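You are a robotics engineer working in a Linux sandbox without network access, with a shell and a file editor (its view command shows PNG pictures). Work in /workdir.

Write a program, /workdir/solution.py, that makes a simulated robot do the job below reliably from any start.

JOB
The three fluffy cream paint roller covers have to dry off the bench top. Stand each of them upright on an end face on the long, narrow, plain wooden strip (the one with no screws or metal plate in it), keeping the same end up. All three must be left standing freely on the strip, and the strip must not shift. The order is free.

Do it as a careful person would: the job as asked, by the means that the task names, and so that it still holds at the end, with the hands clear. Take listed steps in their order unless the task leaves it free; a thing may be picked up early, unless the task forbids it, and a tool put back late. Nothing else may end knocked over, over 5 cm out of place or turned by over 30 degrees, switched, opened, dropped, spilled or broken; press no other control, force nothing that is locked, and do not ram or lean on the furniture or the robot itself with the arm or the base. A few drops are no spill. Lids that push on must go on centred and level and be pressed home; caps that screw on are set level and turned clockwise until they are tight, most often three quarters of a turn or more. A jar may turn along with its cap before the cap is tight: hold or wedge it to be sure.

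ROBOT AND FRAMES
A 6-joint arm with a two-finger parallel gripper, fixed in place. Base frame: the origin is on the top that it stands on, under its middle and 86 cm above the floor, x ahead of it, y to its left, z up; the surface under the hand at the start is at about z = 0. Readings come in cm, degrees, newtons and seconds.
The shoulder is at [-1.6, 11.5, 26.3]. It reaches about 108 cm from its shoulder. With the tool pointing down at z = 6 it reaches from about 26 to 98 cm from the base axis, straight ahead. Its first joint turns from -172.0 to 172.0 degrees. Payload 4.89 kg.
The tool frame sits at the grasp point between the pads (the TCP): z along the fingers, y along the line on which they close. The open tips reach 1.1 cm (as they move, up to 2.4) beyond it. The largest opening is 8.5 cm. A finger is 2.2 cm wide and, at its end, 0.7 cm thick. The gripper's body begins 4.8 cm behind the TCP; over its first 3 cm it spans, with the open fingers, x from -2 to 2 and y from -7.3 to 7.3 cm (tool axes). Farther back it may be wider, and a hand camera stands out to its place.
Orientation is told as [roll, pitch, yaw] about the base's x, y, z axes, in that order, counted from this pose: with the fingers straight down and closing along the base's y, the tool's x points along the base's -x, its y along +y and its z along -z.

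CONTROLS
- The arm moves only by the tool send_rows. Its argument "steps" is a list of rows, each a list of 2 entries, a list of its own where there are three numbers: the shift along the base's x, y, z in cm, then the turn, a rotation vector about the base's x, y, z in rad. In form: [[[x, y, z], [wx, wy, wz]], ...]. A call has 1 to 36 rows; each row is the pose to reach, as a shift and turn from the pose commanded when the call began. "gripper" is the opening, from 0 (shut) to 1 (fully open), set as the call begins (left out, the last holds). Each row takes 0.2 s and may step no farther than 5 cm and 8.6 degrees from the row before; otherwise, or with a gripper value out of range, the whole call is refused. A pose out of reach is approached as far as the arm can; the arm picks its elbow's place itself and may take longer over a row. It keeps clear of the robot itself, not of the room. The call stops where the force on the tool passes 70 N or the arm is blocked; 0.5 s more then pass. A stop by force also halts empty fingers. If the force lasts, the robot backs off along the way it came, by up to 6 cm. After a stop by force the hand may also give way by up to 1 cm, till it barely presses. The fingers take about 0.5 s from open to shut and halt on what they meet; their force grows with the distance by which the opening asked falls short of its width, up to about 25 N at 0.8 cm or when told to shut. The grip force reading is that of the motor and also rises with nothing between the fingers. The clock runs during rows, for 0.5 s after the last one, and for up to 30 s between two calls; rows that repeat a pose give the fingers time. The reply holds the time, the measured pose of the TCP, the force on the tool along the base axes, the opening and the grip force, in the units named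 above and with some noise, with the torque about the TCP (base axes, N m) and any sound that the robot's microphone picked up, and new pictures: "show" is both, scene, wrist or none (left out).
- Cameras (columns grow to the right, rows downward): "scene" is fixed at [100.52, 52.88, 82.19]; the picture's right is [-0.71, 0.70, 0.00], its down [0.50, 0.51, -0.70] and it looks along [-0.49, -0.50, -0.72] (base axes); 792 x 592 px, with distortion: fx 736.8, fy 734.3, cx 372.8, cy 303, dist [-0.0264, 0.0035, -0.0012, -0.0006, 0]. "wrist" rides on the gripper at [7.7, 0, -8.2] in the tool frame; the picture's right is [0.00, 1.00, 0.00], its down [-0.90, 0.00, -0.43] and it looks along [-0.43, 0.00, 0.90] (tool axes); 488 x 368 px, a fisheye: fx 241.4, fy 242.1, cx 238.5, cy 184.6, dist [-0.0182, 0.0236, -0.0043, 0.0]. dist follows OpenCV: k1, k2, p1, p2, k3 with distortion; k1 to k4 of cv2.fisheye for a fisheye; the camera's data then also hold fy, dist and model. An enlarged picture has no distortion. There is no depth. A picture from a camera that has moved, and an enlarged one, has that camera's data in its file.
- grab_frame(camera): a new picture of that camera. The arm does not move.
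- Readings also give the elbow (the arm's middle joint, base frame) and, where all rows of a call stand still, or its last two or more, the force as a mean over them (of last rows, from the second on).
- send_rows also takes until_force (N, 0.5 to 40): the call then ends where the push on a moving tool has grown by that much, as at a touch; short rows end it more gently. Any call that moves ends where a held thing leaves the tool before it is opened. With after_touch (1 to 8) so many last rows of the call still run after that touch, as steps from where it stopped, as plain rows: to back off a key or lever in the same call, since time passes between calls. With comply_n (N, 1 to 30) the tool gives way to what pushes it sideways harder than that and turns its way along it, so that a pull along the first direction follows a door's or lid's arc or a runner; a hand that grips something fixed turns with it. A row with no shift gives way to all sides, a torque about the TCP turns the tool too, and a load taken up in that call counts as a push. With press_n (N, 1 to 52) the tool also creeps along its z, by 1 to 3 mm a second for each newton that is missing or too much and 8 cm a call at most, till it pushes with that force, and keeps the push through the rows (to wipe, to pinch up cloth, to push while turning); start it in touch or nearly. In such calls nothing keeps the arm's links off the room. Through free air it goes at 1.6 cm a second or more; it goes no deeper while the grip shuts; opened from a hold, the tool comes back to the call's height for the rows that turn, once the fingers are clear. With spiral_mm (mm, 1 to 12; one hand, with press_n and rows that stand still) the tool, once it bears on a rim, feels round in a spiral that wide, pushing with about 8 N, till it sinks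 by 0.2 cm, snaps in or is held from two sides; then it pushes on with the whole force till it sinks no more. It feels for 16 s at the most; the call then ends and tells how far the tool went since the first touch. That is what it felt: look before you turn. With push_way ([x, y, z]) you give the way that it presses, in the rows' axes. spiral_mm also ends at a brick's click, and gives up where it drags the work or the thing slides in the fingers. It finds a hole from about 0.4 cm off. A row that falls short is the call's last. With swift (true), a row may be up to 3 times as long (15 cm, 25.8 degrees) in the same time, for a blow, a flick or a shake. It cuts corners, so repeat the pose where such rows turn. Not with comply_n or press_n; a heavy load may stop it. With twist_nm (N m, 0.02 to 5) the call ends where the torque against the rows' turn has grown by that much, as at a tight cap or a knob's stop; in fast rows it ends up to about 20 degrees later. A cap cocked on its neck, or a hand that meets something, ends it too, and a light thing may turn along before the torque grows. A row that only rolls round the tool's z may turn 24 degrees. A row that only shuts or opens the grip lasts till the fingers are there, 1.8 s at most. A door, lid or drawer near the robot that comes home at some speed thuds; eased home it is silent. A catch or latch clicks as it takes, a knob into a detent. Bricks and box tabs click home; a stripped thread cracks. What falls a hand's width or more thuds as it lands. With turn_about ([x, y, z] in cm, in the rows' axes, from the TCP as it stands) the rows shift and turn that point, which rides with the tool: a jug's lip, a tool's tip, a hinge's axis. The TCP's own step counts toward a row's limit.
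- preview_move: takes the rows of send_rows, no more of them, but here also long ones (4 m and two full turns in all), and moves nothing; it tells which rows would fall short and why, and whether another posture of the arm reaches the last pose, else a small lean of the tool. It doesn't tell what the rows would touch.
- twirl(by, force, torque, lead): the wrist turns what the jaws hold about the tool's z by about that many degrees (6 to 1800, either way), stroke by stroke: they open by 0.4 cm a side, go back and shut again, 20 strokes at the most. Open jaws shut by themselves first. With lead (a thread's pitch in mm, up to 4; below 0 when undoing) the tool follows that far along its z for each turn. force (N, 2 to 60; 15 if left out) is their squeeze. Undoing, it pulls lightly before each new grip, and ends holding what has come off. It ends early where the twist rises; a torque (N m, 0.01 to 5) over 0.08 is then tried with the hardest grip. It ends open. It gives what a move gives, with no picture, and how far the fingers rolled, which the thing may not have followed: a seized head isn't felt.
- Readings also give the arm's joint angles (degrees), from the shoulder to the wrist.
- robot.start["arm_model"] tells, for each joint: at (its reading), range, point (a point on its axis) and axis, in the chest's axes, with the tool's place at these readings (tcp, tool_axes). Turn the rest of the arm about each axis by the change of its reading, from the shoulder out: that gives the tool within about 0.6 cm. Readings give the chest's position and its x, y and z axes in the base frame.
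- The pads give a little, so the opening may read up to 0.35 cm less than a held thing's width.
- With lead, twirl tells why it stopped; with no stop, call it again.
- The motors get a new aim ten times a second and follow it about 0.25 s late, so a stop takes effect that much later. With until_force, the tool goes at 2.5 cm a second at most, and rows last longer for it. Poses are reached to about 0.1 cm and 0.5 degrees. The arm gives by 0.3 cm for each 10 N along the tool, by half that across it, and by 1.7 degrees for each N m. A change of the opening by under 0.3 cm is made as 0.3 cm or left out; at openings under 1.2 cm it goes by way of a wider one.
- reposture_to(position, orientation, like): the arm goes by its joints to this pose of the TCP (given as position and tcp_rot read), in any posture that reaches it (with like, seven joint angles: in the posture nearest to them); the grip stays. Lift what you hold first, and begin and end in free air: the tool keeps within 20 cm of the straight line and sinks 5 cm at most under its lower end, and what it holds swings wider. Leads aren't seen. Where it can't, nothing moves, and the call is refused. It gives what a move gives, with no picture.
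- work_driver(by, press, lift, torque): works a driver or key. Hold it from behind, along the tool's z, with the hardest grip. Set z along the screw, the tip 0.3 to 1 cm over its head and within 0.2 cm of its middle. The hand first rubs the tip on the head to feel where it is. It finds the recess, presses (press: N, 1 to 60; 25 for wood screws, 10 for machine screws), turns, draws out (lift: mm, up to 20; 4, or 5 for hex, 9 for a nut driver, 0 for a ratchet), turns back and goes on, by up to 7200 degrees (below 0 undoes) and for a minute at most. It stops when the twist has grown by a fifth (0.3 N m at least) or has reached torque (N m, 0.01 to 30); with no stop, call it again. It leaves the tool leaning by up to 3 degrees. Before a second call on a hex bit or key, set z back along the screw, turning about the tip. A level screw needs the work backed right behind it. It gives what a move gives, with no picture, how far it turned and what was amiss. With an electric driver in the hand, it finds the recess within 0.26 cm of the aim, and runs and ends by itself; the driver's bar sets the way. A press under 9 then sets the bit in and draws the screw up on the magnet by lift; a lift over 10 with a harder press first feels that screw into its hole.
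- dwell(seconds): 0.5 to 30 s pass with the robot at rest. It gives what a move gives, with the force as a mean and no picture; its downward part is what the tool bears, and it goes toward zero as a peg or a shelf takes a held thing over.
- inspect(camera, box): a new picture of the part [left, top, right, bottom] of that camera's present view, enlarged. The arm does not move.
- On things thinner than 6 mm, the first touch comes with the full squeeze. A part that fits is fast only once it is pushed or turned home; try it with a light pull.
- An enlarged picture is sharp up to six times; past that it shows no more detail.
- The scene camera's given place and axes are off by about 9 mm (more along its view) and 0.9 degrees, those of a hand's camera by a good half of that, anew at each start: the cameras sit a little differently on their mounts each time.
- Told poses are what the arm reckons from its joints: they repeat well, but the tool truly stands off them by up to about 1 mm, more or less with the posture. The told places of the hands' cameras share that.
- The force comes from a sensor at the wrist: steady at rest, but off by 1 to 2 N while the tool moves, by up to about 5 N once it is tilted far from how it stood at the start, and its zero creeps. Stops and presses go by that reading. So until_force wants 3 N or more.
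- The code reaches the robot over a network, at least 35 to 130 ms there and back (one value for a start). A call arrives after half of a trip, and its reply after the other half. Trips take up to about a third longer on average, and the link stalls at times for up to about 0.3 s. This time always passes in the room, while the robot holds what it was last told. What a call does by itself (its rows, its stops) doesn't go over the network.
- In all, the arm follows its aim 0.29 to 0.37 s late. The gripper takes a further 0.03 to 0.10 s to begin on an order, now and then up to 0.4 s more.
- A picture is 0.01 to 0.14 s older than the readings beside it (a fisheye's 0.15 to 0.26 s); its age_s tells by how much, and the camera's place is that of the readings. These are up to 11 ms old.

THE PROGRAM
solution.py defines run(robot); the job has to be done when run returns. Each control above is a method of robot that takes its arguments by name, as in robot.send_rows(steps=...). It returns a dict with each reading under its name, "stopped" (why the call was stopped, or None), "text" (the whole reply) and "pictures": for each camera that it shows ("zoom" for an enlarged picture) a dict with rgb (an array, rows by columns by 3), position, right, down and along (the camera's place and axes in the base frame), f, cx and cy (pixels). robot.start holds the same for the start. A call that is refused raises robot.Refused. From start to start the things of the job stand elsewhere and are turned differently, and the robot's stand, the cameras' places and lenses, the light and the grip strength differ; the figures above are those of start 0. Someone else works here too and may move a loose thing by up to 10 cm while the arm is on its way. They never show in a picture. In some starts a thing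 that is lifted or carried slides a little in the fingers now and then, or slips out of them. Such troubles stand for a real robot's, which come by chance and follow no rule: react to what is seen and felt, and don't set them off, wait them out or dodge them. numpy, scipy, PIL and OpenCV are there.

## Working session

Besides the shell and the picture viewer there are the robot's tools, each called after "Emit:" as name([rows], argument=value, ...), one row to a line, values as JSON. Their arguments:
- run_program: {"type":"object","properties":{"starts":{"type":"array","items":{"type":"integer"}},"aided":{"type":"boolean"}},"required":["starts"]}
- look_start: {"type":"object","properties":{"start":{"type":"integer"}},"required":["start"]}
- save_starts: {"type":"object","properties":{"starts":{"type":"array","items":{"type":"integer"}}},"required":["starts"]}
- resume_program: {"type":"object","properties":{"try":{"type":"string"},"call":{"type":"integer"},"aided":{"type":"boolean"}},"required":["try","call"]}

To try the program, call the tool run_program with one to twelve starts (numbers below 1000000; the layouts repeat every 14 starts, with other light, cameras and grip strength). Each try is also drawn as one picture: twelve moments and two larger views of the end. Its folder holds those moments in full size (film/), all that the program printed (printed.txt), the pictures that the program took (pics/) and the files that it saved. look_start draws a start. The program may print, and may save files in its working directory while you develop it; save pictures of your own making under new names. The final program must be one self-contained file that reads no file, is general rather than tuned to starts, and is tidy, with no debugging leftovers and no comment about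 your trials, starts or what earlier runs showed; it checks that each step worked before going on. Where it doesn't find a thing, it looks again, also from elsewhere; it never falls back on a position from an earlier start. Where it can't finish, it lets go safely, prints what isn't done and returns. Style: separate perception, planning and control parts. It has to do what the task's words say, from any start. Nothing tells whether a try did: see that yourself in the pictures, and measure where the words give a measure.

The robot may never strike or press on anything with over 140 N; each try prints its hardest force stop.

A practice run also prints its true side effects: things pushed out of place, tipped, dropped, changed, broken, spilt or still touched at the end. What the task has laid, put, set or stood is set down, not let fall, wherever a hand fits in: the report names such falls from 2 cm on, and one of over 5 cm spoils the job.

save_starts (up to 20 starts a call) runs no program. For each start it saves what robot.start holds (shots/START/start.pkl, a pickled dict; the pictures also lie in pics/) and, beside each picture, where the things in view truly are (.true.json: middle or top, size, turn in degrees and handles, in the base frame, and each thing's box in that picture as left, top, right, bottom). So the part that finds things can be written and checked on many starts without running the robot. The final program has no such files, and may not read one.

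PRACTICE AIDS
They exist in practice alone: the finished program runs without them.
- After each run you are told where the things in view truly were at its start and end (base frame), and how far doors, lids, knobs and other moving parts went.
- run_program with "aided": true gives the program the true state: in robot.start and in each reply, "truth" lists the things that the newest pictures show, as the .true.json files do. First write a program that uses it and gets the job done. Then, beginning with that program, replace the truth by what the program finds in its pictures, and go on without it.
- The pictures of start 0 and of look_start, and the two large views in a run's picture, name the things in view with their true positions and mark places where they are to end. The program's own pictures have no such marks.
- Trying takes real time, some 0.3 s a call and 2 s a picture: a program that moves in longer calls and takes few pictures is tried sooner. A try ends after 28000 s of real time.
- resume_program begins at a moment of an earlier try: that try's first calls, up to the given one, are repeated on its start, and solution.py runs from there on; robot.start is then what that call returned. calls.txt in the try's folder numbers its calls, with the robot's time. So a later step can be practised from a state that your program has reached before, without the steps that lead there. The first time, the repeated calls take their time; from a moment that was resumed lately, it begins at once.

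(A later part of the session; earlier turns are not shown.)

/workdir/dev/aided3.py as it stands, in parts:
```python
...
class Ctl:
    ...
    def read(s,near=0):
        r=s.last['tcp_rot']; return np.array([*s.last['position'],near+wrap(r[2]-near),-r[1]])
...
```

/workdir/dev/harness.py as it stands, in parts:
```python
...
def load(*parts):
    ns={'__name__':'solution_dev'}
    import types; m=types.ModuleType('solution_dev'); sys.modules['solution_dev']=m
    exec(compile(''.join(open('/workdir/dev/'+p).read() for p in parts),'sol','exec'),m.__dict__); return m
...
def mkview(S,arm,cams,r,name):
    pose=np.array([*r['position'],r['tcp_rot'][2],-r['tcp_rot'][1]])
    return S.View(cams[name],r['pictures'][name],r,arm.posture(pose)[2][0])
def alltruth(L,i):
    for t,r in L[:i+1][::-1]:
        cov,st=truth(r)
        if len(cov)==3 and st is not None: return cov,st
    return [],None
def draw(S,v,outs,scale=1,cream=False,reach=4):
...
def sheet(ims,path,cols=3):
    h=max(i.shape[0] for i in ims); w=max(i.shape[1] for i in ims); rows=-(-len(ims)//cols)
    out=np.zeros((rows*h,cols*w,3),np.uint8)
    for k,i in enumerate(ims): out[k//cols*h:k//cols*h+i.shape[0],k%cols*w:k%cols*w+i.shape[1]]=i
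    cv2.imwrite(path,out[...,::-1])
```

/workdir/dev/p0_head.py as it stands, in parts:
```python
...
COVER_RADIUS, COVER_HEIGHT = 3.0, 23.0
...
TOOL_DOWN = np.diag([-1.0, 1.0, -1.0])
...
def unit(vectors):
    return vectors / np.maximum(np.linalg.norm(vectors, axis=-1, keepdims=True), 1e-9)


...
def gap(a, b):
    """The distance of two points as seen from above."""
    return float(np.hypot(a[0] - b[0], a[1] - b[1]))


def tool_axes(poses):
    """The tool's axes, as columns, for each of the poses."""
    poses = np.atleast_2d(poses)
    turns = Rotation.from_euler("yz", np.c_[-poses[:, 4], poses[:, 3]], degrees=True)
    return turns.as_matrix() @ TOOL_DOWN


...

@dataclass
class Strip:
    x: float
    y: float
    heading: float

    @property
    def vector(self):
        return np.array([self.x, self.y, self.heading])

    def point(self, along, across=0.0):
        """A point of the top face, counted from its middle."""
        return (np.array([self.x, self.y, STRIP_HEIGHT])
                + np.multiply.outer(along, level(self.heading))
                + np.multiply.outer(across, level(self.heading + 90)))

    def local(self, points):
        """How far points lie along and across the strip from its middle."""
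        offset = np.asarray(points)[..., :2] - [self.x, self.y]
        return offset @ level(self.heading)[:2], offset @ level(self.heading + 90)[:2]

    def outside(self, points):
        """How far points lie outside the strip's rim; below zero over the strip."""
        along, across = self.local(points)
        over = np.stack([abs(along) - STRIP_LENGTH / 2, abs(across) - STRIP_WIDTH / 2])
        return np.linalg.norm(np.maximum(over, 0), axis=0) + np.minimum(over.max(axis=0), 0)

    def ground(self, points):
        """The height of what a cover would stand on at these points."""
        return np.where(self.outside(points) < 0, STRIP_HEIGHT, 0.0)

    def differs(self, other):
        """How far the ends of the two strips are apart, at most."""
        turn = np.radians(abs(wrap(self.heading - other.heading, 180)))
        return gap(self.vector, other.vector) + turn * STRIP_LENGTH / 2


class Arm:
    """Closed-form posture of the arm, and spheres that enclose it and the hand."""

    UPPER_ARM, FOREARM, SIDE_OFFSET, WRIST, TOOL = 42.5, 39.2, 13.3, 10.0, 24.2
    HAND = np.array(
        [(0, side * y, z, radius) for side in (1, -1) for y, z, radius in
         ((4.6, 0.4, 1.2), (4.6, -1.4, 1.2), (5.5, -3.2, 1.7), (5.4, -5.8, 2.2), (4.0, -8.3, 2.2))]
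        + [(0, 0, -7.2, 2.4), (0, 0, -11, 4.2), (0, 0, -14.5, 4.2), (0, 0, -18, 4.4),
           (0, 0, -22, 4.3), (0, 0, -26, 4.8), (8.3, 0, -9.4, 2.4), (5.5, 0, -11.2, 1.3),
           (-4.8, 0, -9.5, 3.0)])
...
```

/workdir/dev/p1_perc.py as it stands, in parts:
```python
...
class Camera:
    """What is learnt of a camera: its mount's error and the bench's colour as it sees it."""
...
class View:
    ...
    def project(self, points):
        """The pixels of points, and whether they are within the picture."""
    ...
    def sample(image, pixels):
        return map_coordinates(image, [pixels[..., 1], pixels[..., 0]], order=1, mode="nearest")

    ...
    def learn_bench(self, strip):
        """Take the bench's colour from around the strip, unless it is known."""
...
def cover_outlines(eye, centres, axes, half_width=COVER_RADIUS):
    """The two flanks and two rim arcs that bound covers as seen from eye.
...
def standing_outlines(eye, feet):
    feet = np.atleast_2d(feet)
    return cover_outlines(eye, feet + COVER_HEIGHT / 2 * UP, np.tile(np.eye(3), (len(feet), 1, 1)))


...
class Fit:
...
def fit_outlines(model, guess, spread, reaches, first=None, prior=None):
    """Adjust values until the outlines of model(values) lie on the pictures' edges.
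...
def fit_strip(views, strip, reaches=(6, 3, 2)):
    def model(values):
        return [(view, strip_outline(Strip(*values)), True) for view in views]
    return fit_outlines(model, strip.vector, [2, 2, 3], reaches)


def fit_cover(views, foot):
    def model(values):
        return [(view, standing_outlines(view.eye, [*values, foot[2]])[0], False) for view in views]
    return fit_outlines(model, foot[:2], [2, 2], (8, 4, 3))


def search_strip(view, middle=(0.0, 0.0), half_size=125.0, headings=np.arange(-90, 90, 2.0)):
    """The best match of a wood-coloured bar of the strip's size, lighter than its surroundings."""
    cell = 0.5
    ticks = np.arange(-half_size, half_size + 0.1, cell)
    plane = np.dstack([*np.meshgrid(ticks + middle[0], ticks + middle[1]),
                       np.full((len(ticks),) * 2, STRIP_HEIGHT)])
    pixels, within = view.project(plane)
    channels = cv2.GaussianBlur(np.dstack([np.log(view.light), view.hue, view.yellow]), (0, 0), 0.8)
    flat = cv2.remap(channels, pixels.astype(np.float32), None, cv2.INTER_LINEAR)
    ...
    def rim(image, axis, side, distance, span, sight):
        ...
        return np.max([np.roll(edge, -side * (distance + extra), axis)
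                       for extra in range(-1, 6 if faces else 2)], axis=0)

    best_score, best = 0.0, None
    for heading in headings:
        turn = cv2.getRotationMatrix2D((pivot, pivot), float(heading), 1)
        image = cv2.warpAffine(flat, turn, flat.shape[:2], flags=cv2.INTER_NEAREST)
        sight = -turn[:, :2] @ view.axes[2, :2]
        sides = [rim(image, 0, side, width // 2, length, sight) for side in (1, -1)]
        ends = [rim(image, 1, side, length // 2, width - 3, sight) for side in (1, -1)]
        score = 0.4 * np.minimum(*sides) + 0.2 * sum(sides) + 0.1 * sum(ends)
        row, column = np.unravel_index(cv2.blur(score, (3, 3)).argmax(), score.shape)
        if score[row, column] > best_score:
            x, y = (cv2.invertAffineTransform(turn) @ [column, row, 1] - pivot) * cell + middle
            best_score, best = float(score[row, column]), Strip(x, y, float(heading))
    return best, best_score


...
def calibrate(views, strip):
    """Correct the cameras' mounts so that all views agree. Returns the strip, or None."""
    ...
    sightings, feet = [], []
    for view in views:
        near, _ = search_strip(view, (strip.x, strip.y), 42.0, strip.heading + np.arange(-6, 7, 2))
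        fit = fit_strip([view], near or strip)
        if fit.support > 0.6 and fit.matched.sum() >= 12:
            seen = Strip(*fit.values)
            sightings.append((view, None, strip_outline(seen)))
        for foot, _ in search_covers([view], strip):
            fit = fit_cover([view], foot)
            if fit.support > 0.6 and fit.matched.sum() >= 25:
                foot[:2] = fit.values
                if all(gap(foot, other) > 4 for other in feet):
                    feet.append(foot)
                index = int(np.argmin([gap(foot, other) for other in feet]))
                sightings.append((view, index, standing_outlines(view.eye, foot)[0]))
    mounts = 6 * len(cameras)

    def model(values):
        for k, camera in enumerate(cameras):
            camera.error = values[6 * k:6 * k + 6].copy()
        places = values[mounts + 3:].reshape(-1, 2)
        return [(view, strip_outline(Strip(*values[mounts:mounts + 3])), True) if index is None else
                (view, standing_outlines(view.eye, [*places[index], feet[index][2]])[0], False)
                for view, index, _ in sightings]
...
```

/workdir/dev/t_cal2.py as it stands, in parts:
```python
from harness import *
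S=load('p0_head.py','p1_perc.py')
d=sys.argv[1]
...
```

```bash
cd /workdir/dev; python - <<'EOF'
s=open('p1_perc.py').read()
s=s.replace('''        sides = [rim(image, 0, side, width // 2, length, sight) for side in (1, -1)]
        ends = [rim(image, 1, side, length // 2, width - 3, sight) for side in (1, -1)]
        score = 0.4 * np.minimum(*sides) + 0.2 * sum(sides) + 0.1 * sum(ends)
''','''        sides = [rim(image, 0, side, width // 2, length, sight) for side in (1, -1)]
        ends = [rim(image, 1, side, length // 2, width - 3, sight) for side in (1, -1)]
        stubs = np.minimum(*(rim(image, 0, side, width // 2, width, sight) for side in (1, -1)))
        runs_on = np.maximum(*(np.roll(stubs, side * (length // 2 + width), 1) for side in (1, -1)))
        score = (0.4 * np.minimum(*sides) + 0.2 * sum(sides) + 0.1 * sum(ends)
                 - 0.35 * np.maximum(runs_on, 0))
''')
open('p1_perc.py','w').write(s)
EOF
cat > t_s2.py <<'EOF'
from harness import *
S=load('p0_head.py','p1_perc.py')
for d in sorted(glob.glob('../runs/00[46]_start*')):
    L=pickle.load(open(d+'/log.pkl','rb')); arm=S.Arm(L[0][1]); cams={n:S.Camera(n) for n in('scene','wrist')}
    cov,st=alltruth(L,4); out=[]
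    for i in (0,1):
      for n in cams:
        v=mkview(S,arm,cams,L[i][1],n); b,sc=S.search_strip(v); out.append('%s %.2f %5.1f'%(n,sc,b.differs(S.Strip(*st))))
    print(d[8:].ljust(12),' | '.join(out),L[0][1]['position'],st)
EOF
python t_s2.py
```

```text
004_start1   scene 0.94   1.2 | wrist 0.54  98.2 | scene 0.96   1.2 | wrist 0.75 108.5 [46.7, -30.42, 32.13] [ 56.1   4.8 175. ]
004_start10  scene 0.96   0.2 | wrist 0.56  14.2 | scene 0.96   0.2 | wrist 0.65   0.5 [59.37, 24.99, 32.29] [ 56.3 -10.  180. ]
004_start11  scene 0.78   3.2 | wrist 0.75   1.6 | scene 0.79   3.2 | wrist 0.82   1.6 [53.43, -22.14, 32.65] [ 49.4 -28.4 -45. ]
004_start12  scene 0.87   0.8 | wrist 0.79   0.7 | scene 0.88   0.8 | wrist 0.80   0.7 [43.89, 9.84, 36.62] [ 71.9  -9.8 179. ]
004_start13  scene 0.60   3.2 | wrist 0.89   0.5 | scene 0.60   3.2 | wrist 0.94   0.0 [48.19, 1.74, 27.29] [64.5 10.   0. ]
004_start2   scene 0.88   3.1 | wrist 0.59  73.3 | scene 0.88   3.1 | wrist 0.85 106.8 [42.46, -21.58, 27.07] [57.8  9.2  2. ]
004_start20  scene 0.66   2.4 | wrist 0.52  31.2 | scene 0.67   2.3 | wrist 0.64 114.3 [48.27, -15.98, 32.98] [ 39.6 -53.7 135. ]
004_start3   scene 0.92   0.6 | wrist 0.53  20.8 | scene 0.92   0.6 | wrist 0.67   1.6 [38.07, -35.98, 32.52] [ 65.4 -10.  180. ]
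004_start4   scene 0.91   3.2 | wrist 0.62 105.1 | scene 0.91   3.2 | wrist 0.78 111.1 [62.3, -3.91, 28.18] [52. 10.  0.]
004_start5   scene 0.87   1.7 | wrist 0.55  12.2 | scene 0.87   1.7 | wrist 0.61 103.7 [52.96, 16.9, 33.86] [  61.1   -8.7 -178. ]
004_start7   scene 0.99   0.6 | wrist 0.64 104.3 | scene 0.98   0.6 | wrist 0.74 108.8 [57.77, -9.08, 34.37] [60.   5.9  0. ]
004_start9   scene 0.94   0.6 | wrist 0.73 114.2 | scene 0.94   0.6 | wrist 0.81 116.3 [45.18, 37.13, 35.89] [ 80.  -13.1 180. ]
006_start1   scene 0.94   1.2 | wrist 0.54  98.2 | scene 0.96   1.2 | wrist 0.75 108.5 [46.7, -30.42, 32.13] [ 56.1   4.8 175. ]
006_start12  scene 0.87   0.8 | wrist 0.79   0.7 | scene 0.88   0.8 | wrist 0.80   0.7 [43.89, 9.84, 36.62] [ 71.9  -9.8 179. ]
006_start14  scene 0.75   2.2 | wrist 0.70   1.1 | scene 0.75   2.2 | wrist 0.74   1.1 [57.71, 7.21, 27.15] [ 54.2   8.1 180. ]
006_start15  scene 0.87   1.3 | wrist 0.52  89.7 | scene 0.86   1.3 | wrist 0.73 103.0 [49.24, -20.81, 28.96] [ 56.1   4.8 175. ]
006_start16  scene 0.73   1.2 | wrist 0.80   1.5 | scene 0.73   1.2 | wrist 0.81   1.5 [52.29, 2.12, 35.68] [57.8  9.2  2. ]
006_start17  scene 0.88   1.4 | wrist 0.87   1.0 | scene 0.88   1.4 | wrist 0.90   1.0 [48.01, 7.52, 36.25] [ 65.4 -10.  180. ]
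006_start18  scene 0.67   0.0 | wrist 0.59   0.5 | scene 0.66   0.0 | wrist 0.77 109.8 [61.31, 11.37, 27.7] [52. 10.  0.]
006_start5   scene 0.87   1.7 | wrist 0.55  12.2 | scene 0.87   1.7 | wrist 0.61 103.7 [52.96, 16.9, 33.86] [  61.1   -8.7 -178. ]
```

```bash
cd /workdir/dev; python - <<'EOF'
s=open('p1_perc.py').read()
s=s.replace('''def fit_cover(views, foot):
    def model(values):
        return [(view, standing_outlines(view.eye, [*values, foot[2]])[0], False) for view in views]
    return fit_outlines(model, foot[:2], [2, 2], (8, 4, 3))
''','''def fit_cover(views, foot, height_spread=0.02):
    def model(values):
        return [(view, standing_outlines(view.eye, values)[0], False) for view in views]
    return fit_outlines(model, foot, [2, 2, height_spread], (8, 4, 3))
''')
s=s.replace('''            fit = fit_cover([view], foot)
            if fit.support > 0.6 and fit.matched.sum() >= 25:
                foot[:2] = fit.values
                if all(gap(foot, other) > 4 for other in feet):
                    feet.append(foot)
                index = int(np.argmin([gap(foot, other) for other in feet]))
                sightings.append((view, index, standing_outlines(view.eye, foot)[0]))
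''','''            fit = fit_cover([view], foot, height_spread=1.0)
            if fit.support > 0.6 and fit.matched.sum() >= 25:
                if all(gap(fit.values, other) > 5 for other in feet):
                    feet.append(np.array([*fit.values[:2], foot[2]]))
                index = int(np.argmin([gap(fit.values, other) for other in feet]))
                sightings.append((view, index, standing_outlines(view.eye, fit.values)[0]))
''')
open('p1_perc.py','w').write(s)
EOF
python t_cal.py
```

```text
004_start1 strip al -0.04 ac -0.07 h -0.18 18 3 ['0.16(3.56 0.88)', '0.27(2.91 0.78)', '0.64(2.75 0.87)'] 3.3s 0.6s [-0.76 -0.23 -1.48  0.11 -0.55  0.78] [-0.27  0.49  0.29 -0.97 -0.48  0.35]
004_start10 strip al 0.07 ac 0.13 h 0.06 19 3 ['0.26(3.71 0.97)', '0.09(3.61 0.88)', '0.12(2.26 0.79)'] 3.1s 0.4s [ 0.06 -0.94 -0.99  0.56  0.05 -0.48] [-0.06 -0.1  -0.1  -0.04  0.3   0.14]
004_start11 strip al -0.06 ac -0.12 h 0.07 15 3 ['0.58(3.09 0.87)', '0.39(2.07 0.95)', '0.29(1.74 0.76)'] 3.9s 0.7s [-0.29 -2.11 -2.79  0.07 -0.06 -0.17] [ 0.41  0.09  0.03 -0.08 -0.67  0.09]
004_start12 strip al 0.07 ac 0.02 h 0.55 17 3 ['0.32(3.36 0.92)', '0.25(2.45 0.83)', '0.39(2.08 0.88)'] 3.6s 0.7s [-0.04 -0.23 -0.45  0.21  0.06 -0.31] [ 0.17  0.17 -0.08 -0.14 -0.03  0.01]
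004_start13 strip al 0.23 ac -0.04 h 0.05 16 3 ['0.10(4.05 0.96)', '0.09(3.71 0.93)', '0.29(2.00 0.89)'] 3.3s 0.6s [ 0.69 -1.01 -1.14 -0.27  0.98 -0.76] [-0.33  0.11 -0.38  0.09 -0.04  0.13]
004_start2 strip al -0.05 ac -0.10 h -0.02 16 3 ['0.75(2.56 0.81)', '0.38(2.07 0.69)', '0.53(1.50 0.77)'] 3.5s 0.7s [-0.85 -0.68  1.09  0.46  1.08  0.27] [-0.04  0.37  0.94  0.18  0.11  0.02]
004_start20 strip al 0.02 ac -0.01 h -0.22 19 3 ['0.63(3.58 0.99)', '0.06(3.13 0.83)', '0.39(2.12 0.86)'] 4.9s 0.6s [-0.24 -1.04 -2.41 -0.12 -0.51  0.17] [ 0.28  0.58 -0.76  0.03  0.54  0.11]
004_start3 strip al 0.05 ac -0.03 h 0.06 11 3 ['0.32(2.78 0.98)', '0.18(0.87 0.72)', '0.14(0.78 0.70)'] 3.4s 0.5s [-0.51 -0.68  0.05  0.41  0.16  1.05] [ 0.11  0.76 -1.15  0.48 -0.22 -0.05]
004_start4 strip al -0.01 ac -0.04 h 0.23 15 3 ['0.20(2.13 0.79)', '0.06(2.00 0.72)', '0.09(1.95 0.71)'] 3.6s 0.5s [-0.15  0.26 -0.92  0.78  0.43 -1.01] [-0.64  0.36  0.03  0.61  0.31  0.17]
004_start5 strip al -0.12 ac -0.06 h 0.30 18 3 ['0.54(4.02 0.95)', '0.87(3.37 0.96)', '0.16(1.46 0.75)'] 5.3s 0.7s [-0.74  0.08  0.5   0.23  0.4   0.12] [-0.32  0.11 -0.19 -0.06  0.    0.52]
004_start7 strip al 0.34 ac 0.04 h 0.15 19 3 ['0.23(3.69 0.87)', '0.24(3.58 0.82)', '0.57(2.09 0.83)'] 6.2s 1.2s [ 0.23 -1.12 -0.21  0.51  0.47  0.43] [-0.03  0.53 -0.35 -0.1   0.03 -0.23]
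004_start9 strip al -0.03 ac 0.10 h -0.27 17 3 ['0.27(3.50 0.91)', '0.10(2.69 0.84)', '0.22(1.97 0.86)'] 3.9s 1.2s [-0.11 -0.3   0.19  0.53  0.2   0.38] [-0.5   0.32 -0.05 -0.11  0.27  0.03]
006_start1 strip al -0.04 ac -0.07 h -0.18 18 3 ['0.16(3.56 0.88)', '0.27(2.91 0.78)', '0.64(2.75 0.87)'] 4.7s 0.6s [-0.76 -0.23 -1.48  0.11 -0.55  0.78] [-0.27  0.49  0.29 -0.97 -0.48  0.35]
006_start12 strip al 0.07 ac 0.02 h 0.52 17 3 ['0.32(3.35 0.91)', '0.25(2.41 0.82)', '0.41(2.09 0.88)'] 4.8s 0.8s [-0.03 -0.16 -0.49  0.17  0.05 -0.32] [ 0.16  0.17 -0.08 -0.13 -0.04 -0.02]
006_start14 strip al -0.01 ac 0.12 h 0.08 18 3 ['0.05(3.07 0.80)', '0.60(2.94 0.91)', '0.26(2.52 0.81)'] 4.7s 0.7s [ 0.04 -0.82 -1.54 -0.21 -0.32 -0.38] [ 0.52  0.03 -0.3  -0.13 -0.78  0.24]
006_start15 strip al -0.08 ac 0.06 h -0.87 17 3 ['0.18(2.51 0.78)', '0.72(2.30 0.77)', '0.17(2.04 0.67)'] 3.9s 0.7s [ 0.25 -0.04 -0.62 -0.39  0.09 -1.  ] [ 0.18  0.09 -1.27 -0.23  0.08  0.05]
006_start16 strip al 0.00 ac -0.07 h -0.07 15 3 ['0.48(2.59 0.79)', '0.11(2.54 0.75)', '0.33(1.76 0.69)'] 4.2s 0.7s [ 0.16 -0.93 -3.15  0.03  0.24  0.42] [-0.07 -0.53  0.15 -0.1   0.14  0.29]
006_start17 strip al -0.18 ac -0.01 h 0.14 17 3 ['0.41(2.87 0.85)', '0.05(2.15 0.79)', '0.09(1.80 0.73)'] 3.0s 0.5s [-0.15 -0.41 -1.02  0.22  0.26  1.08] [-0.29  0.35 -0.42 -0.08  0.48  0.41]
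006_start18 strip al 0.10 ac -0.16 h -0.29 17 3 ['0.14(2.78 0.81)', '0.27(2.54 0.87)', '0.45(2.47 0.77)'] 3.0s 0.6s [ 0.76  0.26 -0.91 -0.14  0.32 -0.46] [ 0.43  0.23  0.47  0.19  0.48 -0.16]
006_start5 strip al -0.11 ac -0.04 h 0.25 18 3 ['0.52(3.98 0.95)', '0.81(3.37 0.94)', '0.17(1.55 0.77)'] 3.4s 0.6s [-0.79  0.12  0.49  0.21  0.37  0.1 ] [-0.33  0.09 -0.22 -0.03  0.01  0.47]
```

```bash
cd /workdir/dev; python - <<'EOF'
s=open('p0_head.py').read()
s=s.replace('''class Arm:
''','''@dataclass
class Hold:
    """How a cover sits in the fingers.

    Its top face is depth above the TCP, its axis lies ahead of and beside the TCP by so much, and
    it hangs upright when the tool leans by slant.
    """
    depth: float
    ahead: float
    slant: float
    beside: float = 0.0

    @property
    def vector(self):
        return np.array([self.depth, self.ahead, self.slant, self.beside])

    def axes(self, tool):
        return tool @ TOOL_DOWN @ Rotation.from_euler("y", self.slant, degrees=True).as_matrix()

    def point(self, tcp, tool, height=0.0):
        """The point of the cover's axis at this height over its foot."""
        return tcp + self.axes(tool) @ [self.ahead, self.beside, self.depth - COVER_HEIGHT + height]

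    def pose(self, foot, heading):
        """The tool's pose at which the cover hangs upright with its foot there."""
        tool = tool_axes([0, 0, 0, heading, self.slant])[0]
        return np.array([*(foot - self.point(np.zeros(3), tool)), heading, self.slant])


class Arm:
''')
open('p0_head.py','w').write(s)
s=open('p1_perc.py').read()
s=s.replace('''def search_strip(''','''def held_outlines(view, holds, half_width, shift=np.zeros(3)):
    centres = np.array([hold.point(view.tcp, view.tool, COVER_HEIGHT / 2) for hold in holds])
    axes = np.array([hold.axes(view.tool) for hold in holds])
    return cover_outlines(view.eye, centres + shift, axes, half_width)


def fit_hold(views, hold):
    """Refine how the cover is held. The fixed camera is allowed an offset of its own."""
    def model(values):
        return [(view, held_outlines(view, [Hold(*values[:4])], values[4],
                                     values[5:] * (view.camera.name == "scene"))[0], False)
                for view in views]
    return fit_outlines(model, [*hold.vector, views[0].opening / 2, 0, 0, 0],
                        [1.0, 0.5, 4.0, 0.2, 0.15, 0.3, 0.3, 0.3], (10, 5, 3))


def search_strip(''')
open('p1_perc.py','w').write(s)
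EOF
cat >> harness.py <<'EOF'
import os
def calibrated(S,d):
    L=pickle.load(open(d+'/log.pkl','rb')); arm=S.Arm(L[0][1]); cams={n:S.Camera(n) for n in('scene','wrist')}
    if os.path.exists(d+'/cal.pkl'):
        c,s=pickle.load(open(d+'/cal.pkl','rb'))
        for n in cams: cams[n].error,cams[n].bench=c[n]
        return L,arm,cams,S.Strip(*s)
    idx=[i for i,(t,r) in enumerate(L) if t=='survey' and r.get('pictures')]
    rise=[r for tg,r in L if tg=='rise' and r.get('pictures')][0]
    v0=mkview(S,arm,cams,rise,'scene'); b,sc=S.search_strip(v0)
    views=[v0]+[mkview(S,arm,cams,L[i][1],n) for i in idx for n in L[i][1]['pictures']]
    for v in views: v.learn_bench(b)
    s=S.calibrate(views,b)
    pickle.dump(({n:(c.error,c.bench) for n,c in cams.items()},s.vector),open(d+'/cal.pkl','wb'))
    return L,arm,cams,s
EOF
cat > t_hold.py <<'EOF'
from harness import *
S=load('p0_head.py','p1_perc.py')
ims=[];sims=[]
for d in sys.argv[1:] or sorted(glob.glob('../runs/006_start*')):
    L,arm,cams,strip=calibrated(S,d)
    for i,(t,r) in enumerate(L):
        if t in('settle','close'): hold=S.Hold(23-r['position'][2],0,-r['tcp_rot'][1])
        if t in('lift','carry') and r.get('pictures'):
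            vs=[mkview(S,arm,cams,r,n) for n in('wrist','scene')]
            t0=time.time(); f=S.fit_hold(vs,hold); t0=time.time()-t0; h=S.Hold(*f.values[:4])
            c=h.point(vs[0].tcp,vs[0].tool,11.5)
            tr=[(np.array(x['centre']),x['tilt']) for x in r.get('truth') or [] if x['name']=='roller cover']
            tr=min(tr,key=lambda x:np.linalg.norm(x[0]-c)) if tr else None
            print(d[12:],i,t.ljust(5),f.values-[hold.depth,0,hold.slant,0,r['opening']/2,0,0,0],f.spread[:3],f.matched,f.shown,'err',(c-tr[0],tr[1]) if tr else None,'sl',round(hold.slant))
            if len(ims)<12:
                ims.append(draw(S,vs[0],[(S.held_outlines(vs[0],[h],f.values[4])[0],False)],1,len(ims)%2))
sheet(ims,'../m_a.png',4)
EOF
python t_hold.py
```

```text
start1 9 lift  [ 0.17  0.26 -0.16  0.03  0.01  0.43  0.11 -0.02] [0.05 0.12 0.21] [45 33] [71 42] err None sl 15
start1 10 carry [ 0.31  0.3  -0.07  0.06  0.02  0.14  0.01 -0.12] [0.05 0.15 0.23] [55 41] [69 43] err (array([0.23, 0.05, 0.29]), 1) sl 15
start1 18 lift  [ 0.19  0.02 -0.4   0.09 -0.    0.15 -0.14  0.03] [0.09 0.13 0.33] [43 27] [69 36] err (array([0.13, 0.14, 0.16]), 0) sl 0
start1 19 carry [ 0.12  0.13  0.34  0.13  0.02  0.04 -0.2   0.11] [0.14 0.18 0.3 ] [39 41] [62 41] err (array([0.16, 0.09, 0.03]), 0) sl 0
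start1 27 lift  [ 0.25  0.05 -0.62  0.07 -0.02 -0.12 -0.09  0.07] [0.08 0.12 0.29] [46 41] [66 46] err (array([0.16, 0.08, 0.2 ]), 0) sl 0
start1 28 carry [ 0.17  0.11  0.07  0.07 -0.01 -0.04 -0.09  0.09] [0.12 0.17 0.36] [38 46] [64 49] err (array([0.13, 0.09, 0.2 ]), 0) sl 0
start12 9 lift  [ 0.29  0.24 -0.02  0.05  0.01  0.14  0.09 -0.04] [0.08 0.24 0.34] [33 53] [50 58] err (array([0.03, 0.09, 0.28]), 1) sl 45
start12 10 carry [ 0.3   0.31  0.81  0.05  0.01  0.06 -0.   -0.09] [0.07 0.22 0.27] [42 51] [51 65] err (array([-0.01,  0.11,  0.26]), 1) sl 45
start12 18 lift  [ 0.22 -0.09 -0.37  0.28  0.08 -0.08  0.12 -0.17] [0.06 0.11 0.24] [56 45] [64 56] err (array([0.02, 0.23, 0.18]), 1) sl 0
start12 19 carry [-0.08  0.08 -0.15  0.22  0.12 -0.25  0.23 -0.05] [0.11 0.11 0.25] [39 49] [56 55] err (array([ 0.12,  0.21, -0.04]), 0) sl 0
start12 27 lift  [ 0.08  0.16  0.26  0.07 -0.02 -0.48 -0.2  -0.  ] [0.08 0.12 0.28] [52 54] [63 56] err (array([0.17, 0.14, 0.05]), 0) sl 0
start12 28 carry [-0.61 -0.04 -0.47  0.09  0.03 -0.43 -0.06  0.08] [0.1  0.12 0.27] [46 44] [61 56] err None sl 0
start14 9 lift  [ 0.14  0.1   0.15 -0.09  0.03  0.43  0.13 -0.02] [0.06 0.1  0.17] [59 57] [70 58] err None sl 0
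start14 10 carry [ 0.16 -0.01  0.02 -0.1   0.02  0.36  0.12  0.01] [0.1  0.18 0.21] [51 55] [71 56] err None sl 0
start14 18 lift  [-1.28 -0.05 -0.24 -0.06  0.05  0.32 -0.15 -0.05] [0.2  0.12 0.23] [53 33] [72 45] err (array([ 0.05, -0.08,  2.4 ]), 0) sl 0
start14 19 carry [ 0.87  0.32 -6.83 -0.17  0.09  0.11 -0.11 -0.04] [0.2  0.21 0.44] [12 26] [53 41] err (array([-0.81,  1.25,  4.82]), 12) sl 0
start15 9 lift  [ 0.15  0.04 -0.46  0.12 -0.01  0.16 -0.21  0.28] [0.05 0.15 0.3 ] [56 48] [68 51] err None sl 15
start15 10 carry [ 0.16  0.12 -0.4   0.15 -0.01 -0.07 -0.21  0.15] [0.05 0.16 0.3 ] [58 43] [68 50] err (array([0.2 , 0.03, 0.14]), 1) sl 15
start15 18 lift  [ 0.    0.16  0.05  0.13 -0.03 -0.17 -0.43  0.06] [0.11 0.14 0.32] [37 46] [59 56] err (array([ 0.18,  0.06, -0.04]), 0) sl 0
start15 19 carry [-0.06  0.23  0.02  0.08 -0.01 -0.26 -0.46  0.1 ] [0.14 0.14 0.29] [41 49] [56 56] err (array([ 0.28,  0.06, -0.12]), 0) sl 0
start15 27 lift  [ 0.17 -0.1   0.11  0.15 -0.07 -0.11 -0.24 -0.03] [0.15 0.21 0.3 ] [32 54] [60 57] err (array([0.02, 0.2 , 0.14]), 0) sl 0
start15 28 carry [ 0.15 -0.17 -0.08  0.14 -0.07 -0.1  -0.26 -0.05] [0.17 0.21 0.25] [26 57] [58 59] err (array([-0.  ,  0.11,  0.15]), 0) sl 0
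start16 9 lift  [ 0.14  0.14 -0.33  0.09 -0.03  0.15 -0.34 -0.09] [0.06 0.14 0.35] [59 54] [72 62] err (array([0.2 , 0.02, 0.1 ]), 0) sl 0
start16 10 carry [ 0.27 -0.13 -0.4   0.04 -0.06  0.22 -0.18 -0.03] [0.11 0.22 0.36] [53 48] [72 56] err None sl 0
start16 18 lift  [ 0.18  0.15 -0.15  0.06 -0.03  0.05 -0.25 -0.16] [0.07 0.14 0.33] [52 54] [72 55] err (array([0.2 , 0.07, 0.23]), 0) sl 0
start16 19 carry [ 0.29  0.08  0.5   0.07 -0.02  0.08 -0.19 -0.06] [0.2  0.27 0.38] [32 38] [60 45] err None sl 0
start16 27 lift  [ 0.18  0.12 -0.1   0.09 -0.02 -0.26 -0.08 -0.15] [0.07 0.15 0.24] [40 44] [67 51] err (array([ 0.19, -0.02,  0.14]), 1) sl 0
start16 28 carry [ 0.17 -0.06 -0.17  0.09 -0.01 -0.09  0.07 -0.06] [0.13 0.22 0.25] [39 48] [65 50] err (array([0.06, 0.11, 0.22]), 0) sl 0
start17 9 lift  [-0.47  0.57  0.29  0.01 -0.02  0.1   0.58  0.17] [0.05 0.11 0.25] [32 54] [68 58] err (array([ 0.35,  0.05, -0.5 ]), 1) sl 25
start17 10 carry [-0.77 -0.21 -9.71 -0.01 -0.03 -0.08 -0.13 -0.09] [0.61 0.26 2.26] [9 3] [72 37] err (array([-3.63,  0.06,  1.87]), 30) sl 25
start17 18 lift  [ 0.08 -0.06 -0.38 -0.03 -0.01 -0.23  0.1  -0.01] [0.08 0.11 0.25] [56 51] [69 53] err (array([0.12, 0.06, 0.08]), 0) sl 0
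start17 19 carry [ 0.03  0.02 -0.63 -0.05 -0.   -0.27  0.02  0.08] [0.09 0.12 0.29] [47 41] [62 51] err (array([0.25, 0.08, 0.06]), 0) sl 0
start17 27 lift  [ 0.1   0.03 -0.73 -0.03 -0.03 -0.32  0.01 -0.04] [0.09 0.12 0.27] [56 49] [67 50] err (array([0.14, 0.03, 0.07]), 0) sl 0
start17 29 carry [ 0.04  0.19 -0.56 -0.03 -0.01 -0.    0.26  0.08] [0.08 0.1  0.2 ] [48 55] [67 56] err (array([ 0.27, -0.02,  0.01]), 1) sl 0
start18 9 lift  [ 0.08  0.37  0.05  0.1   0.02  0.11 -0.27 -0.14] [0.07 0.14 0.3 ] [45 54] [65 59] err (array([0.29, 0.01, 0.05]), 0) sl 0
start18 10 carry [ 0.17  0.18  0.4   0.08 -0.01  0.2  -0.2  -0.02] [0.11 0.21 0.35] [43 49] [65 59] err None sl 0
start18 18 lift  [ 0.14  0.24  0.41  0.05  0.02  0.02 -0.02 -0.18] [0.08 0.16 0.27] [51 55] [66 58] err (array([ 0.23, -0.02,  0.1 ]), 1) sl 0
start18 19 carry [ 0.08  0.05  0.19  0.11  0.    0.12 -0.03  0.01] [0.16 0.23 0.32] [37 51] [56 58] err (array([ 0.05, -0.02,  0.02]), 1) sl 0
start18 27 lift  [ 0.14  0.14  0.21  0.14  0.01 -0.35 -0.02 -0.25] [0.06 0.11 0.2 ] [44 51] [64 56] err (array([ 0.25, -0.02,  0.12]), 1) sl 0
start18 28 carry [ 0.07  0.17  0.01  0.08  0.03 -0.41  0.13 -0.01] [0.07 0.11 0.24] [48 55] [59 56] err (array([0.31, 0.  , 0.04]), 0) sl 0
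start5 9 lift  [ 0.39  0.2   0.22 -0.05 -0.01 -0.03  0.18  0.05] [0.02 0.23 0.67] [56 40] [70 41] err (array([0.04, 0.05, 0.33]), 1) sl 35
start5 10 carry [ 0.35  0.42  0.6  -0.04  0.03  0.04  0.02 -0.05] [0.02 0.15 0.43] [63 46] [69 48] err (array([0.16, 0.07, 0.35]), 1) sl 35
start5 18 lift  [ 0.28  0.04  0.49 -0.01  0.02  0.05  0.05 -0.01] [0.03 0.12 0.29] [55 58] [70 59] err (array([0.03, 0.08, 0.25]), 1) sl 15
start5 19 carry [ 0.26  0.27  0.23 -0.    0.04 -0.07 -0.09 -0.08] [0.06 0.13 0.3 ] [53 50] [67 51] err (array([0.21, 0.11, 0.26]), 1) sl 15
start5 27 lift  [-0.22  0.38  0.32 -0.04  0.06 -0.4   0.24 -0.09] [0.07 0.13 0.29] [62 49] [71 55] err (array([0.38, 0.04, 0.05]), 0) sl 0
start5 28 carry [-0.15  0.41  0.44 -0.04  0.07 -0.27  0.2  -0.23] [0.11 0.12 0.27] [46 53] [55 55] err None sl 0
```

View /workdir/m_a.png

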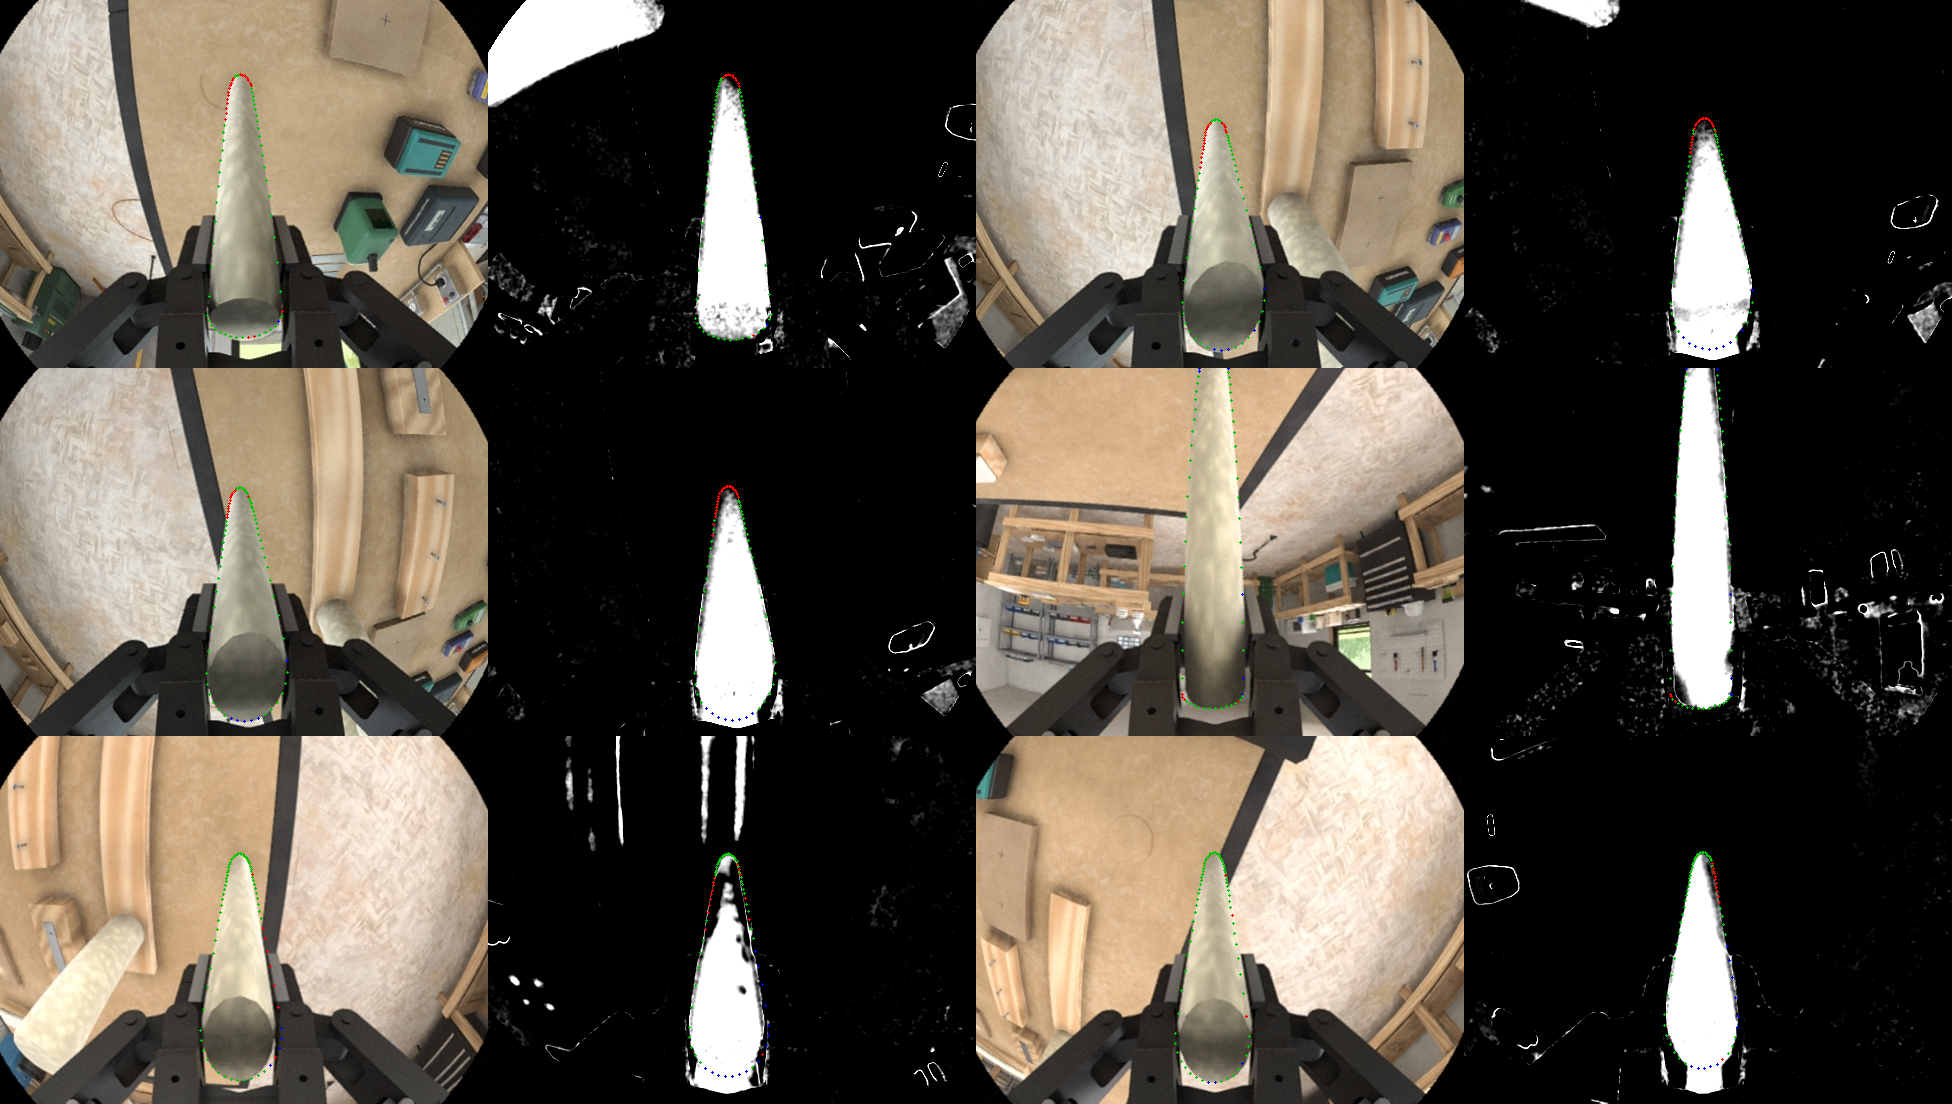

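```bash
cd /workdir/dev; cat > t_tex.py <<'EOF'
from harness import *
from scipy.ndimage import gaussian_filter1d
S=load('p0_head.py','p1_perc.py')
def nap(view,holds):
    drop,ang=np.meshgrid(np.arange(0.3,9,0.12),np.radians(np.linspace(-45,45,9)))
    local=np.stack([-3*np.cos(ang),view.opening/2*np.sin(ang),-drop],-1)
    tops=np.array([h.point(view.tcp,view.tool,23) for h in holds]); axes=np.array([h.axes(view.tool) for h in holds])
    pts=tops[:,None,None]+np.einsum('nij,pkj->npki',axes,local)
    px,w=view.project(pts)
    t=view.sample(np.log(cv2.GaussianBlur(view.light,(0,0),1.0)),px)
    t=gaussian_filter1d(t,1,axis=-1,mode='nearest')-gaussian_filter1d(t,4,axis=-1,mode='nearest')
    t=np.clip(t,-.02,.02)
    return t
ims=[]
for d in sys.argv[1:] or sorted(glob.glob('../runs/00[46]_start*')):
    L,arm,cams,strip=calibrated(S,d); ref=None
    for i,(t,r) in enumerate(L):
        if t in('settle','close'): hold=S.Hold(23-r['position'][2],0,-r['tcp_rot'][1]); ref=None
        if t in('lift','carry') and r.get('pictures'):
            v=mkview(S,arm,cams,r,'wrist')
            tr=[(np.array(x['centre']),x['tilt']) for x in r.get('truth') or [] if x['name']=='roller cover']
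            tr=min(tr,key=lambda x:S.gap(x[0],v.tcp)) if tr else None
            td=tr[0][2]+11.5-v.tcp[2] if tr else np.nan
            if ref is None: ref=nap(v,[hold]); rd=td; continue
            t0=time.time()
            sl=np.arange(-.6,4.6,.15); pv=np.arange(-12,13,1.)
            H=[S.Hold(hold.depth-s,0,hold.slant+p) for s in sl for p in pv]
            T=nap(v,H); a=S.unit(T.reshape(len(H),-1)); sc=(a@S.unit(ref.ravel())).reshape(len(sl),len(pv))
            k=np.unravel_index(sc.argmax(),sc.shape); far=sc[abs(sl-sl[k[0]])>.6].max()
            print(d[8:],i,'lean %.0f op %.1f'%(hold.slant,v.opening),'best %.2f slide %.2f pivot %.0f second %.2f'%(sc.max(),sl[k[0]],pv[k[1]],far),'true slide %.2f'%(rd-td),tr and tr[1],'sd %.4f %.2fs'%(ref.std(),time.time()-t0))
EOF
python t_tex.py
```

```text
004_start1 9 lean 15 op 4.2 best 0.87 slide 0.00 pivot 0 second 0.38 true slide nan 1 sd 0.0124 0.25s
004_start1 17 lean 0 op 4.2 best 0.91 slide 0.00 pivot 0 second 0.30 true slide 0.01 0 sd 0.0106 0.18s
004_start1 33 lean 0 op 4.2 best 0.85 slide 0.00 pivot 0 second 0.26 true slide -0.03 0 sd 0.0101 0.19s
004_start10 9 lean 0 op 4.2 best 0.82 slide 0.00 pivot 0 second 0.30 true slide 0.03 0 sd 0.0097 0.17s
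004_start10 17 lean -0 op 4.2 best 0.87 slide 0.00 pivot 0 second 0.27 true slide 0.06 0 sd 0.0107 0.18s
004_start10 25 lean -0 op 4.0 best 0.87 slide 0.00 pivot 0 second 0.33 true slide nan None sd 0.0108 0.15s
004_start11 9 lean 25 op 4.3 best 0.88 slide 0.00 pivot 0 second 0.31 true slide nan None sd 0.0130 0.18s
004_start11 17 lean 0 op 4.2 best 0.87 slide 0.00 pivot 0 second 0.48 true slide nan None sd 0.0110 0.18s
004_start11 25 lean 0 op 4.2 best 0.79 slide 0.00 pivot 0 second 0.27 true slide 0.06 0 sd 0.0118 0.18s
004_start12 9 lean 45 op 4.2 best 0.80 slide 0.00 pivot 1 second 0.44 true slide -0.02 0 sd 0.0152 0.18s
004_start12 17 lean 0 op 4.2 best 0.74 slide 0.00 pivot 0 second 0.45 true slide 0.16 0 sd 0.0091 0.18s
004_start12 25 lean -0 op 3.8 best 0.21 slide 0.60 pivot 1 second 0.20 true slide nan None sd 0.0101 0.18s
004_start13 9 lean -0 op 4.3 best 0.84 slide 0.00 pivot 0 second 0.31 true slide nan None sd 0.0105 0.18s
004_start13 17 lean 0 op 4.1 best 0.87 slide 0.00 pivot 0 second 0.31 true slide 0.02 1 sd 0.0104 0.17s
004_start13 25 lean -0 op 4.3 best 0.90 slide 0.00 pivot 0 second 0.37 true slide -0.08 0 sd 0.0112 0.18s
004_start2 9 lean 0 op 4.2 best 0.86 slide 0.00 pivot 0 second 0.46 true slide nan None sd 0.0107 0.18s
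004_start2 17 lean -0 op 4.1 best 0.83 slide 0.00 pivot 0 second 0.32 true slide nan None sd 0.0112 0.18s
004_start2 25 lean 0 op 4.1 best 0.77 slide 0.15 pivot 0 second 0.41 true slide -0.06 0 sd 0.0110 0.18sTraceback (most recent call last):
  File "/workdir/dev/t_tex.py", line 16, in <module>
    L,arm,cams,strip=calibrated(S,d); ref=None
                     ~~~~~~~~~~^^^^^
  File "/workdir/dev/harness.py", line 47, in calibrated
    pickle.dump(({n:(c.error,c.bench) for n,c in cams.items()},s.vector),open(d+'/cal.pkl','wb'))
                                                               ^^^^^^^^
AttributeError: 'NoneType' object has no attribute 'vector'
```

```bash
cd /workdir/dev; cat > t_cal3.py <<'EOF'
from harness import *
S=load('p0_head.py','p1_perc.py')
d=sys.argv[1]
L=pickle.load(open(d+'/log.pkl','rb')); arm=S.Arm(L[0][1]); cams={n:S.Camera(n) for n in('scene','wrist')}
idx=[i for i,(t,r) in enumerate(L) if t=='survey' and r.get('pictures')]
cov,st=alltruth(L,idx[-1])
rise=[r for tg,r in L if tg=='rise' and r.get('pictures')][0]
v0=mkview(S,arm,cams,rise,'scene'); b,sc=S.search_strip(v0)
print(b,sc,st)
views=[v0]+[mkview(S,arm,cams,L[i][1],n) for i in idx for n in L[i][1]['pictures']]
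for v in views: v.learn_bench(b)
print(cams['scene'].bench,cams['wrist'].bench)
for v in views:
    near,sc=S.search_strip(v,(b.x,b.y),42.,b.heading+np.arange(-6,7,2)); f=S.fit_strip([v],near or b); print(v.camera.name,near.vector,sc,f.values,f.matched,f.shown)
fo=S.fit_outlines
def spy(*a):
    f=fo(*a)
    if len(a)>4: print(f.values,f.matched,f.shown)
    return f
S.fit_outlines=spy
s=S.calibrate(views,b)
EOF
python t_cal3.py ../runs/004_start20 | cut -c1-400
```

```text
Strip(x=np.float64(41.2615236330395), y=np.float64(-54.44250790953815), heading=-44.0) 0.666519284248352 [ 39.6 -53.7 135. ]
[-0.01  0.24] [-0.02  0.27]
scene [ 41.27 -53.74 -46.  ] 0.5977187156677246 [ 40.95 -53.86 -45.22] [15] [32]
wrist [ 39.86 -53.71 -46.  ] 0.8856114745140076 [ 40.27 -54.05 -45.06] [38] [72]
scene [ 41.26 -54.44 -44.  ] 0.6989181041717529 [ 41.96 -54.88 -45.18] [33] [33]
wrist [ 39.12 -53.07 -44.  ] 0.7215127348899841 [ 39.03 -52.89 -45.16] [48] [48]
wrist [ 39.13 -53.77 -44.  ] 0.8647031188011169 [ 38.86 -53.26 -45.12] [37] [72]
```

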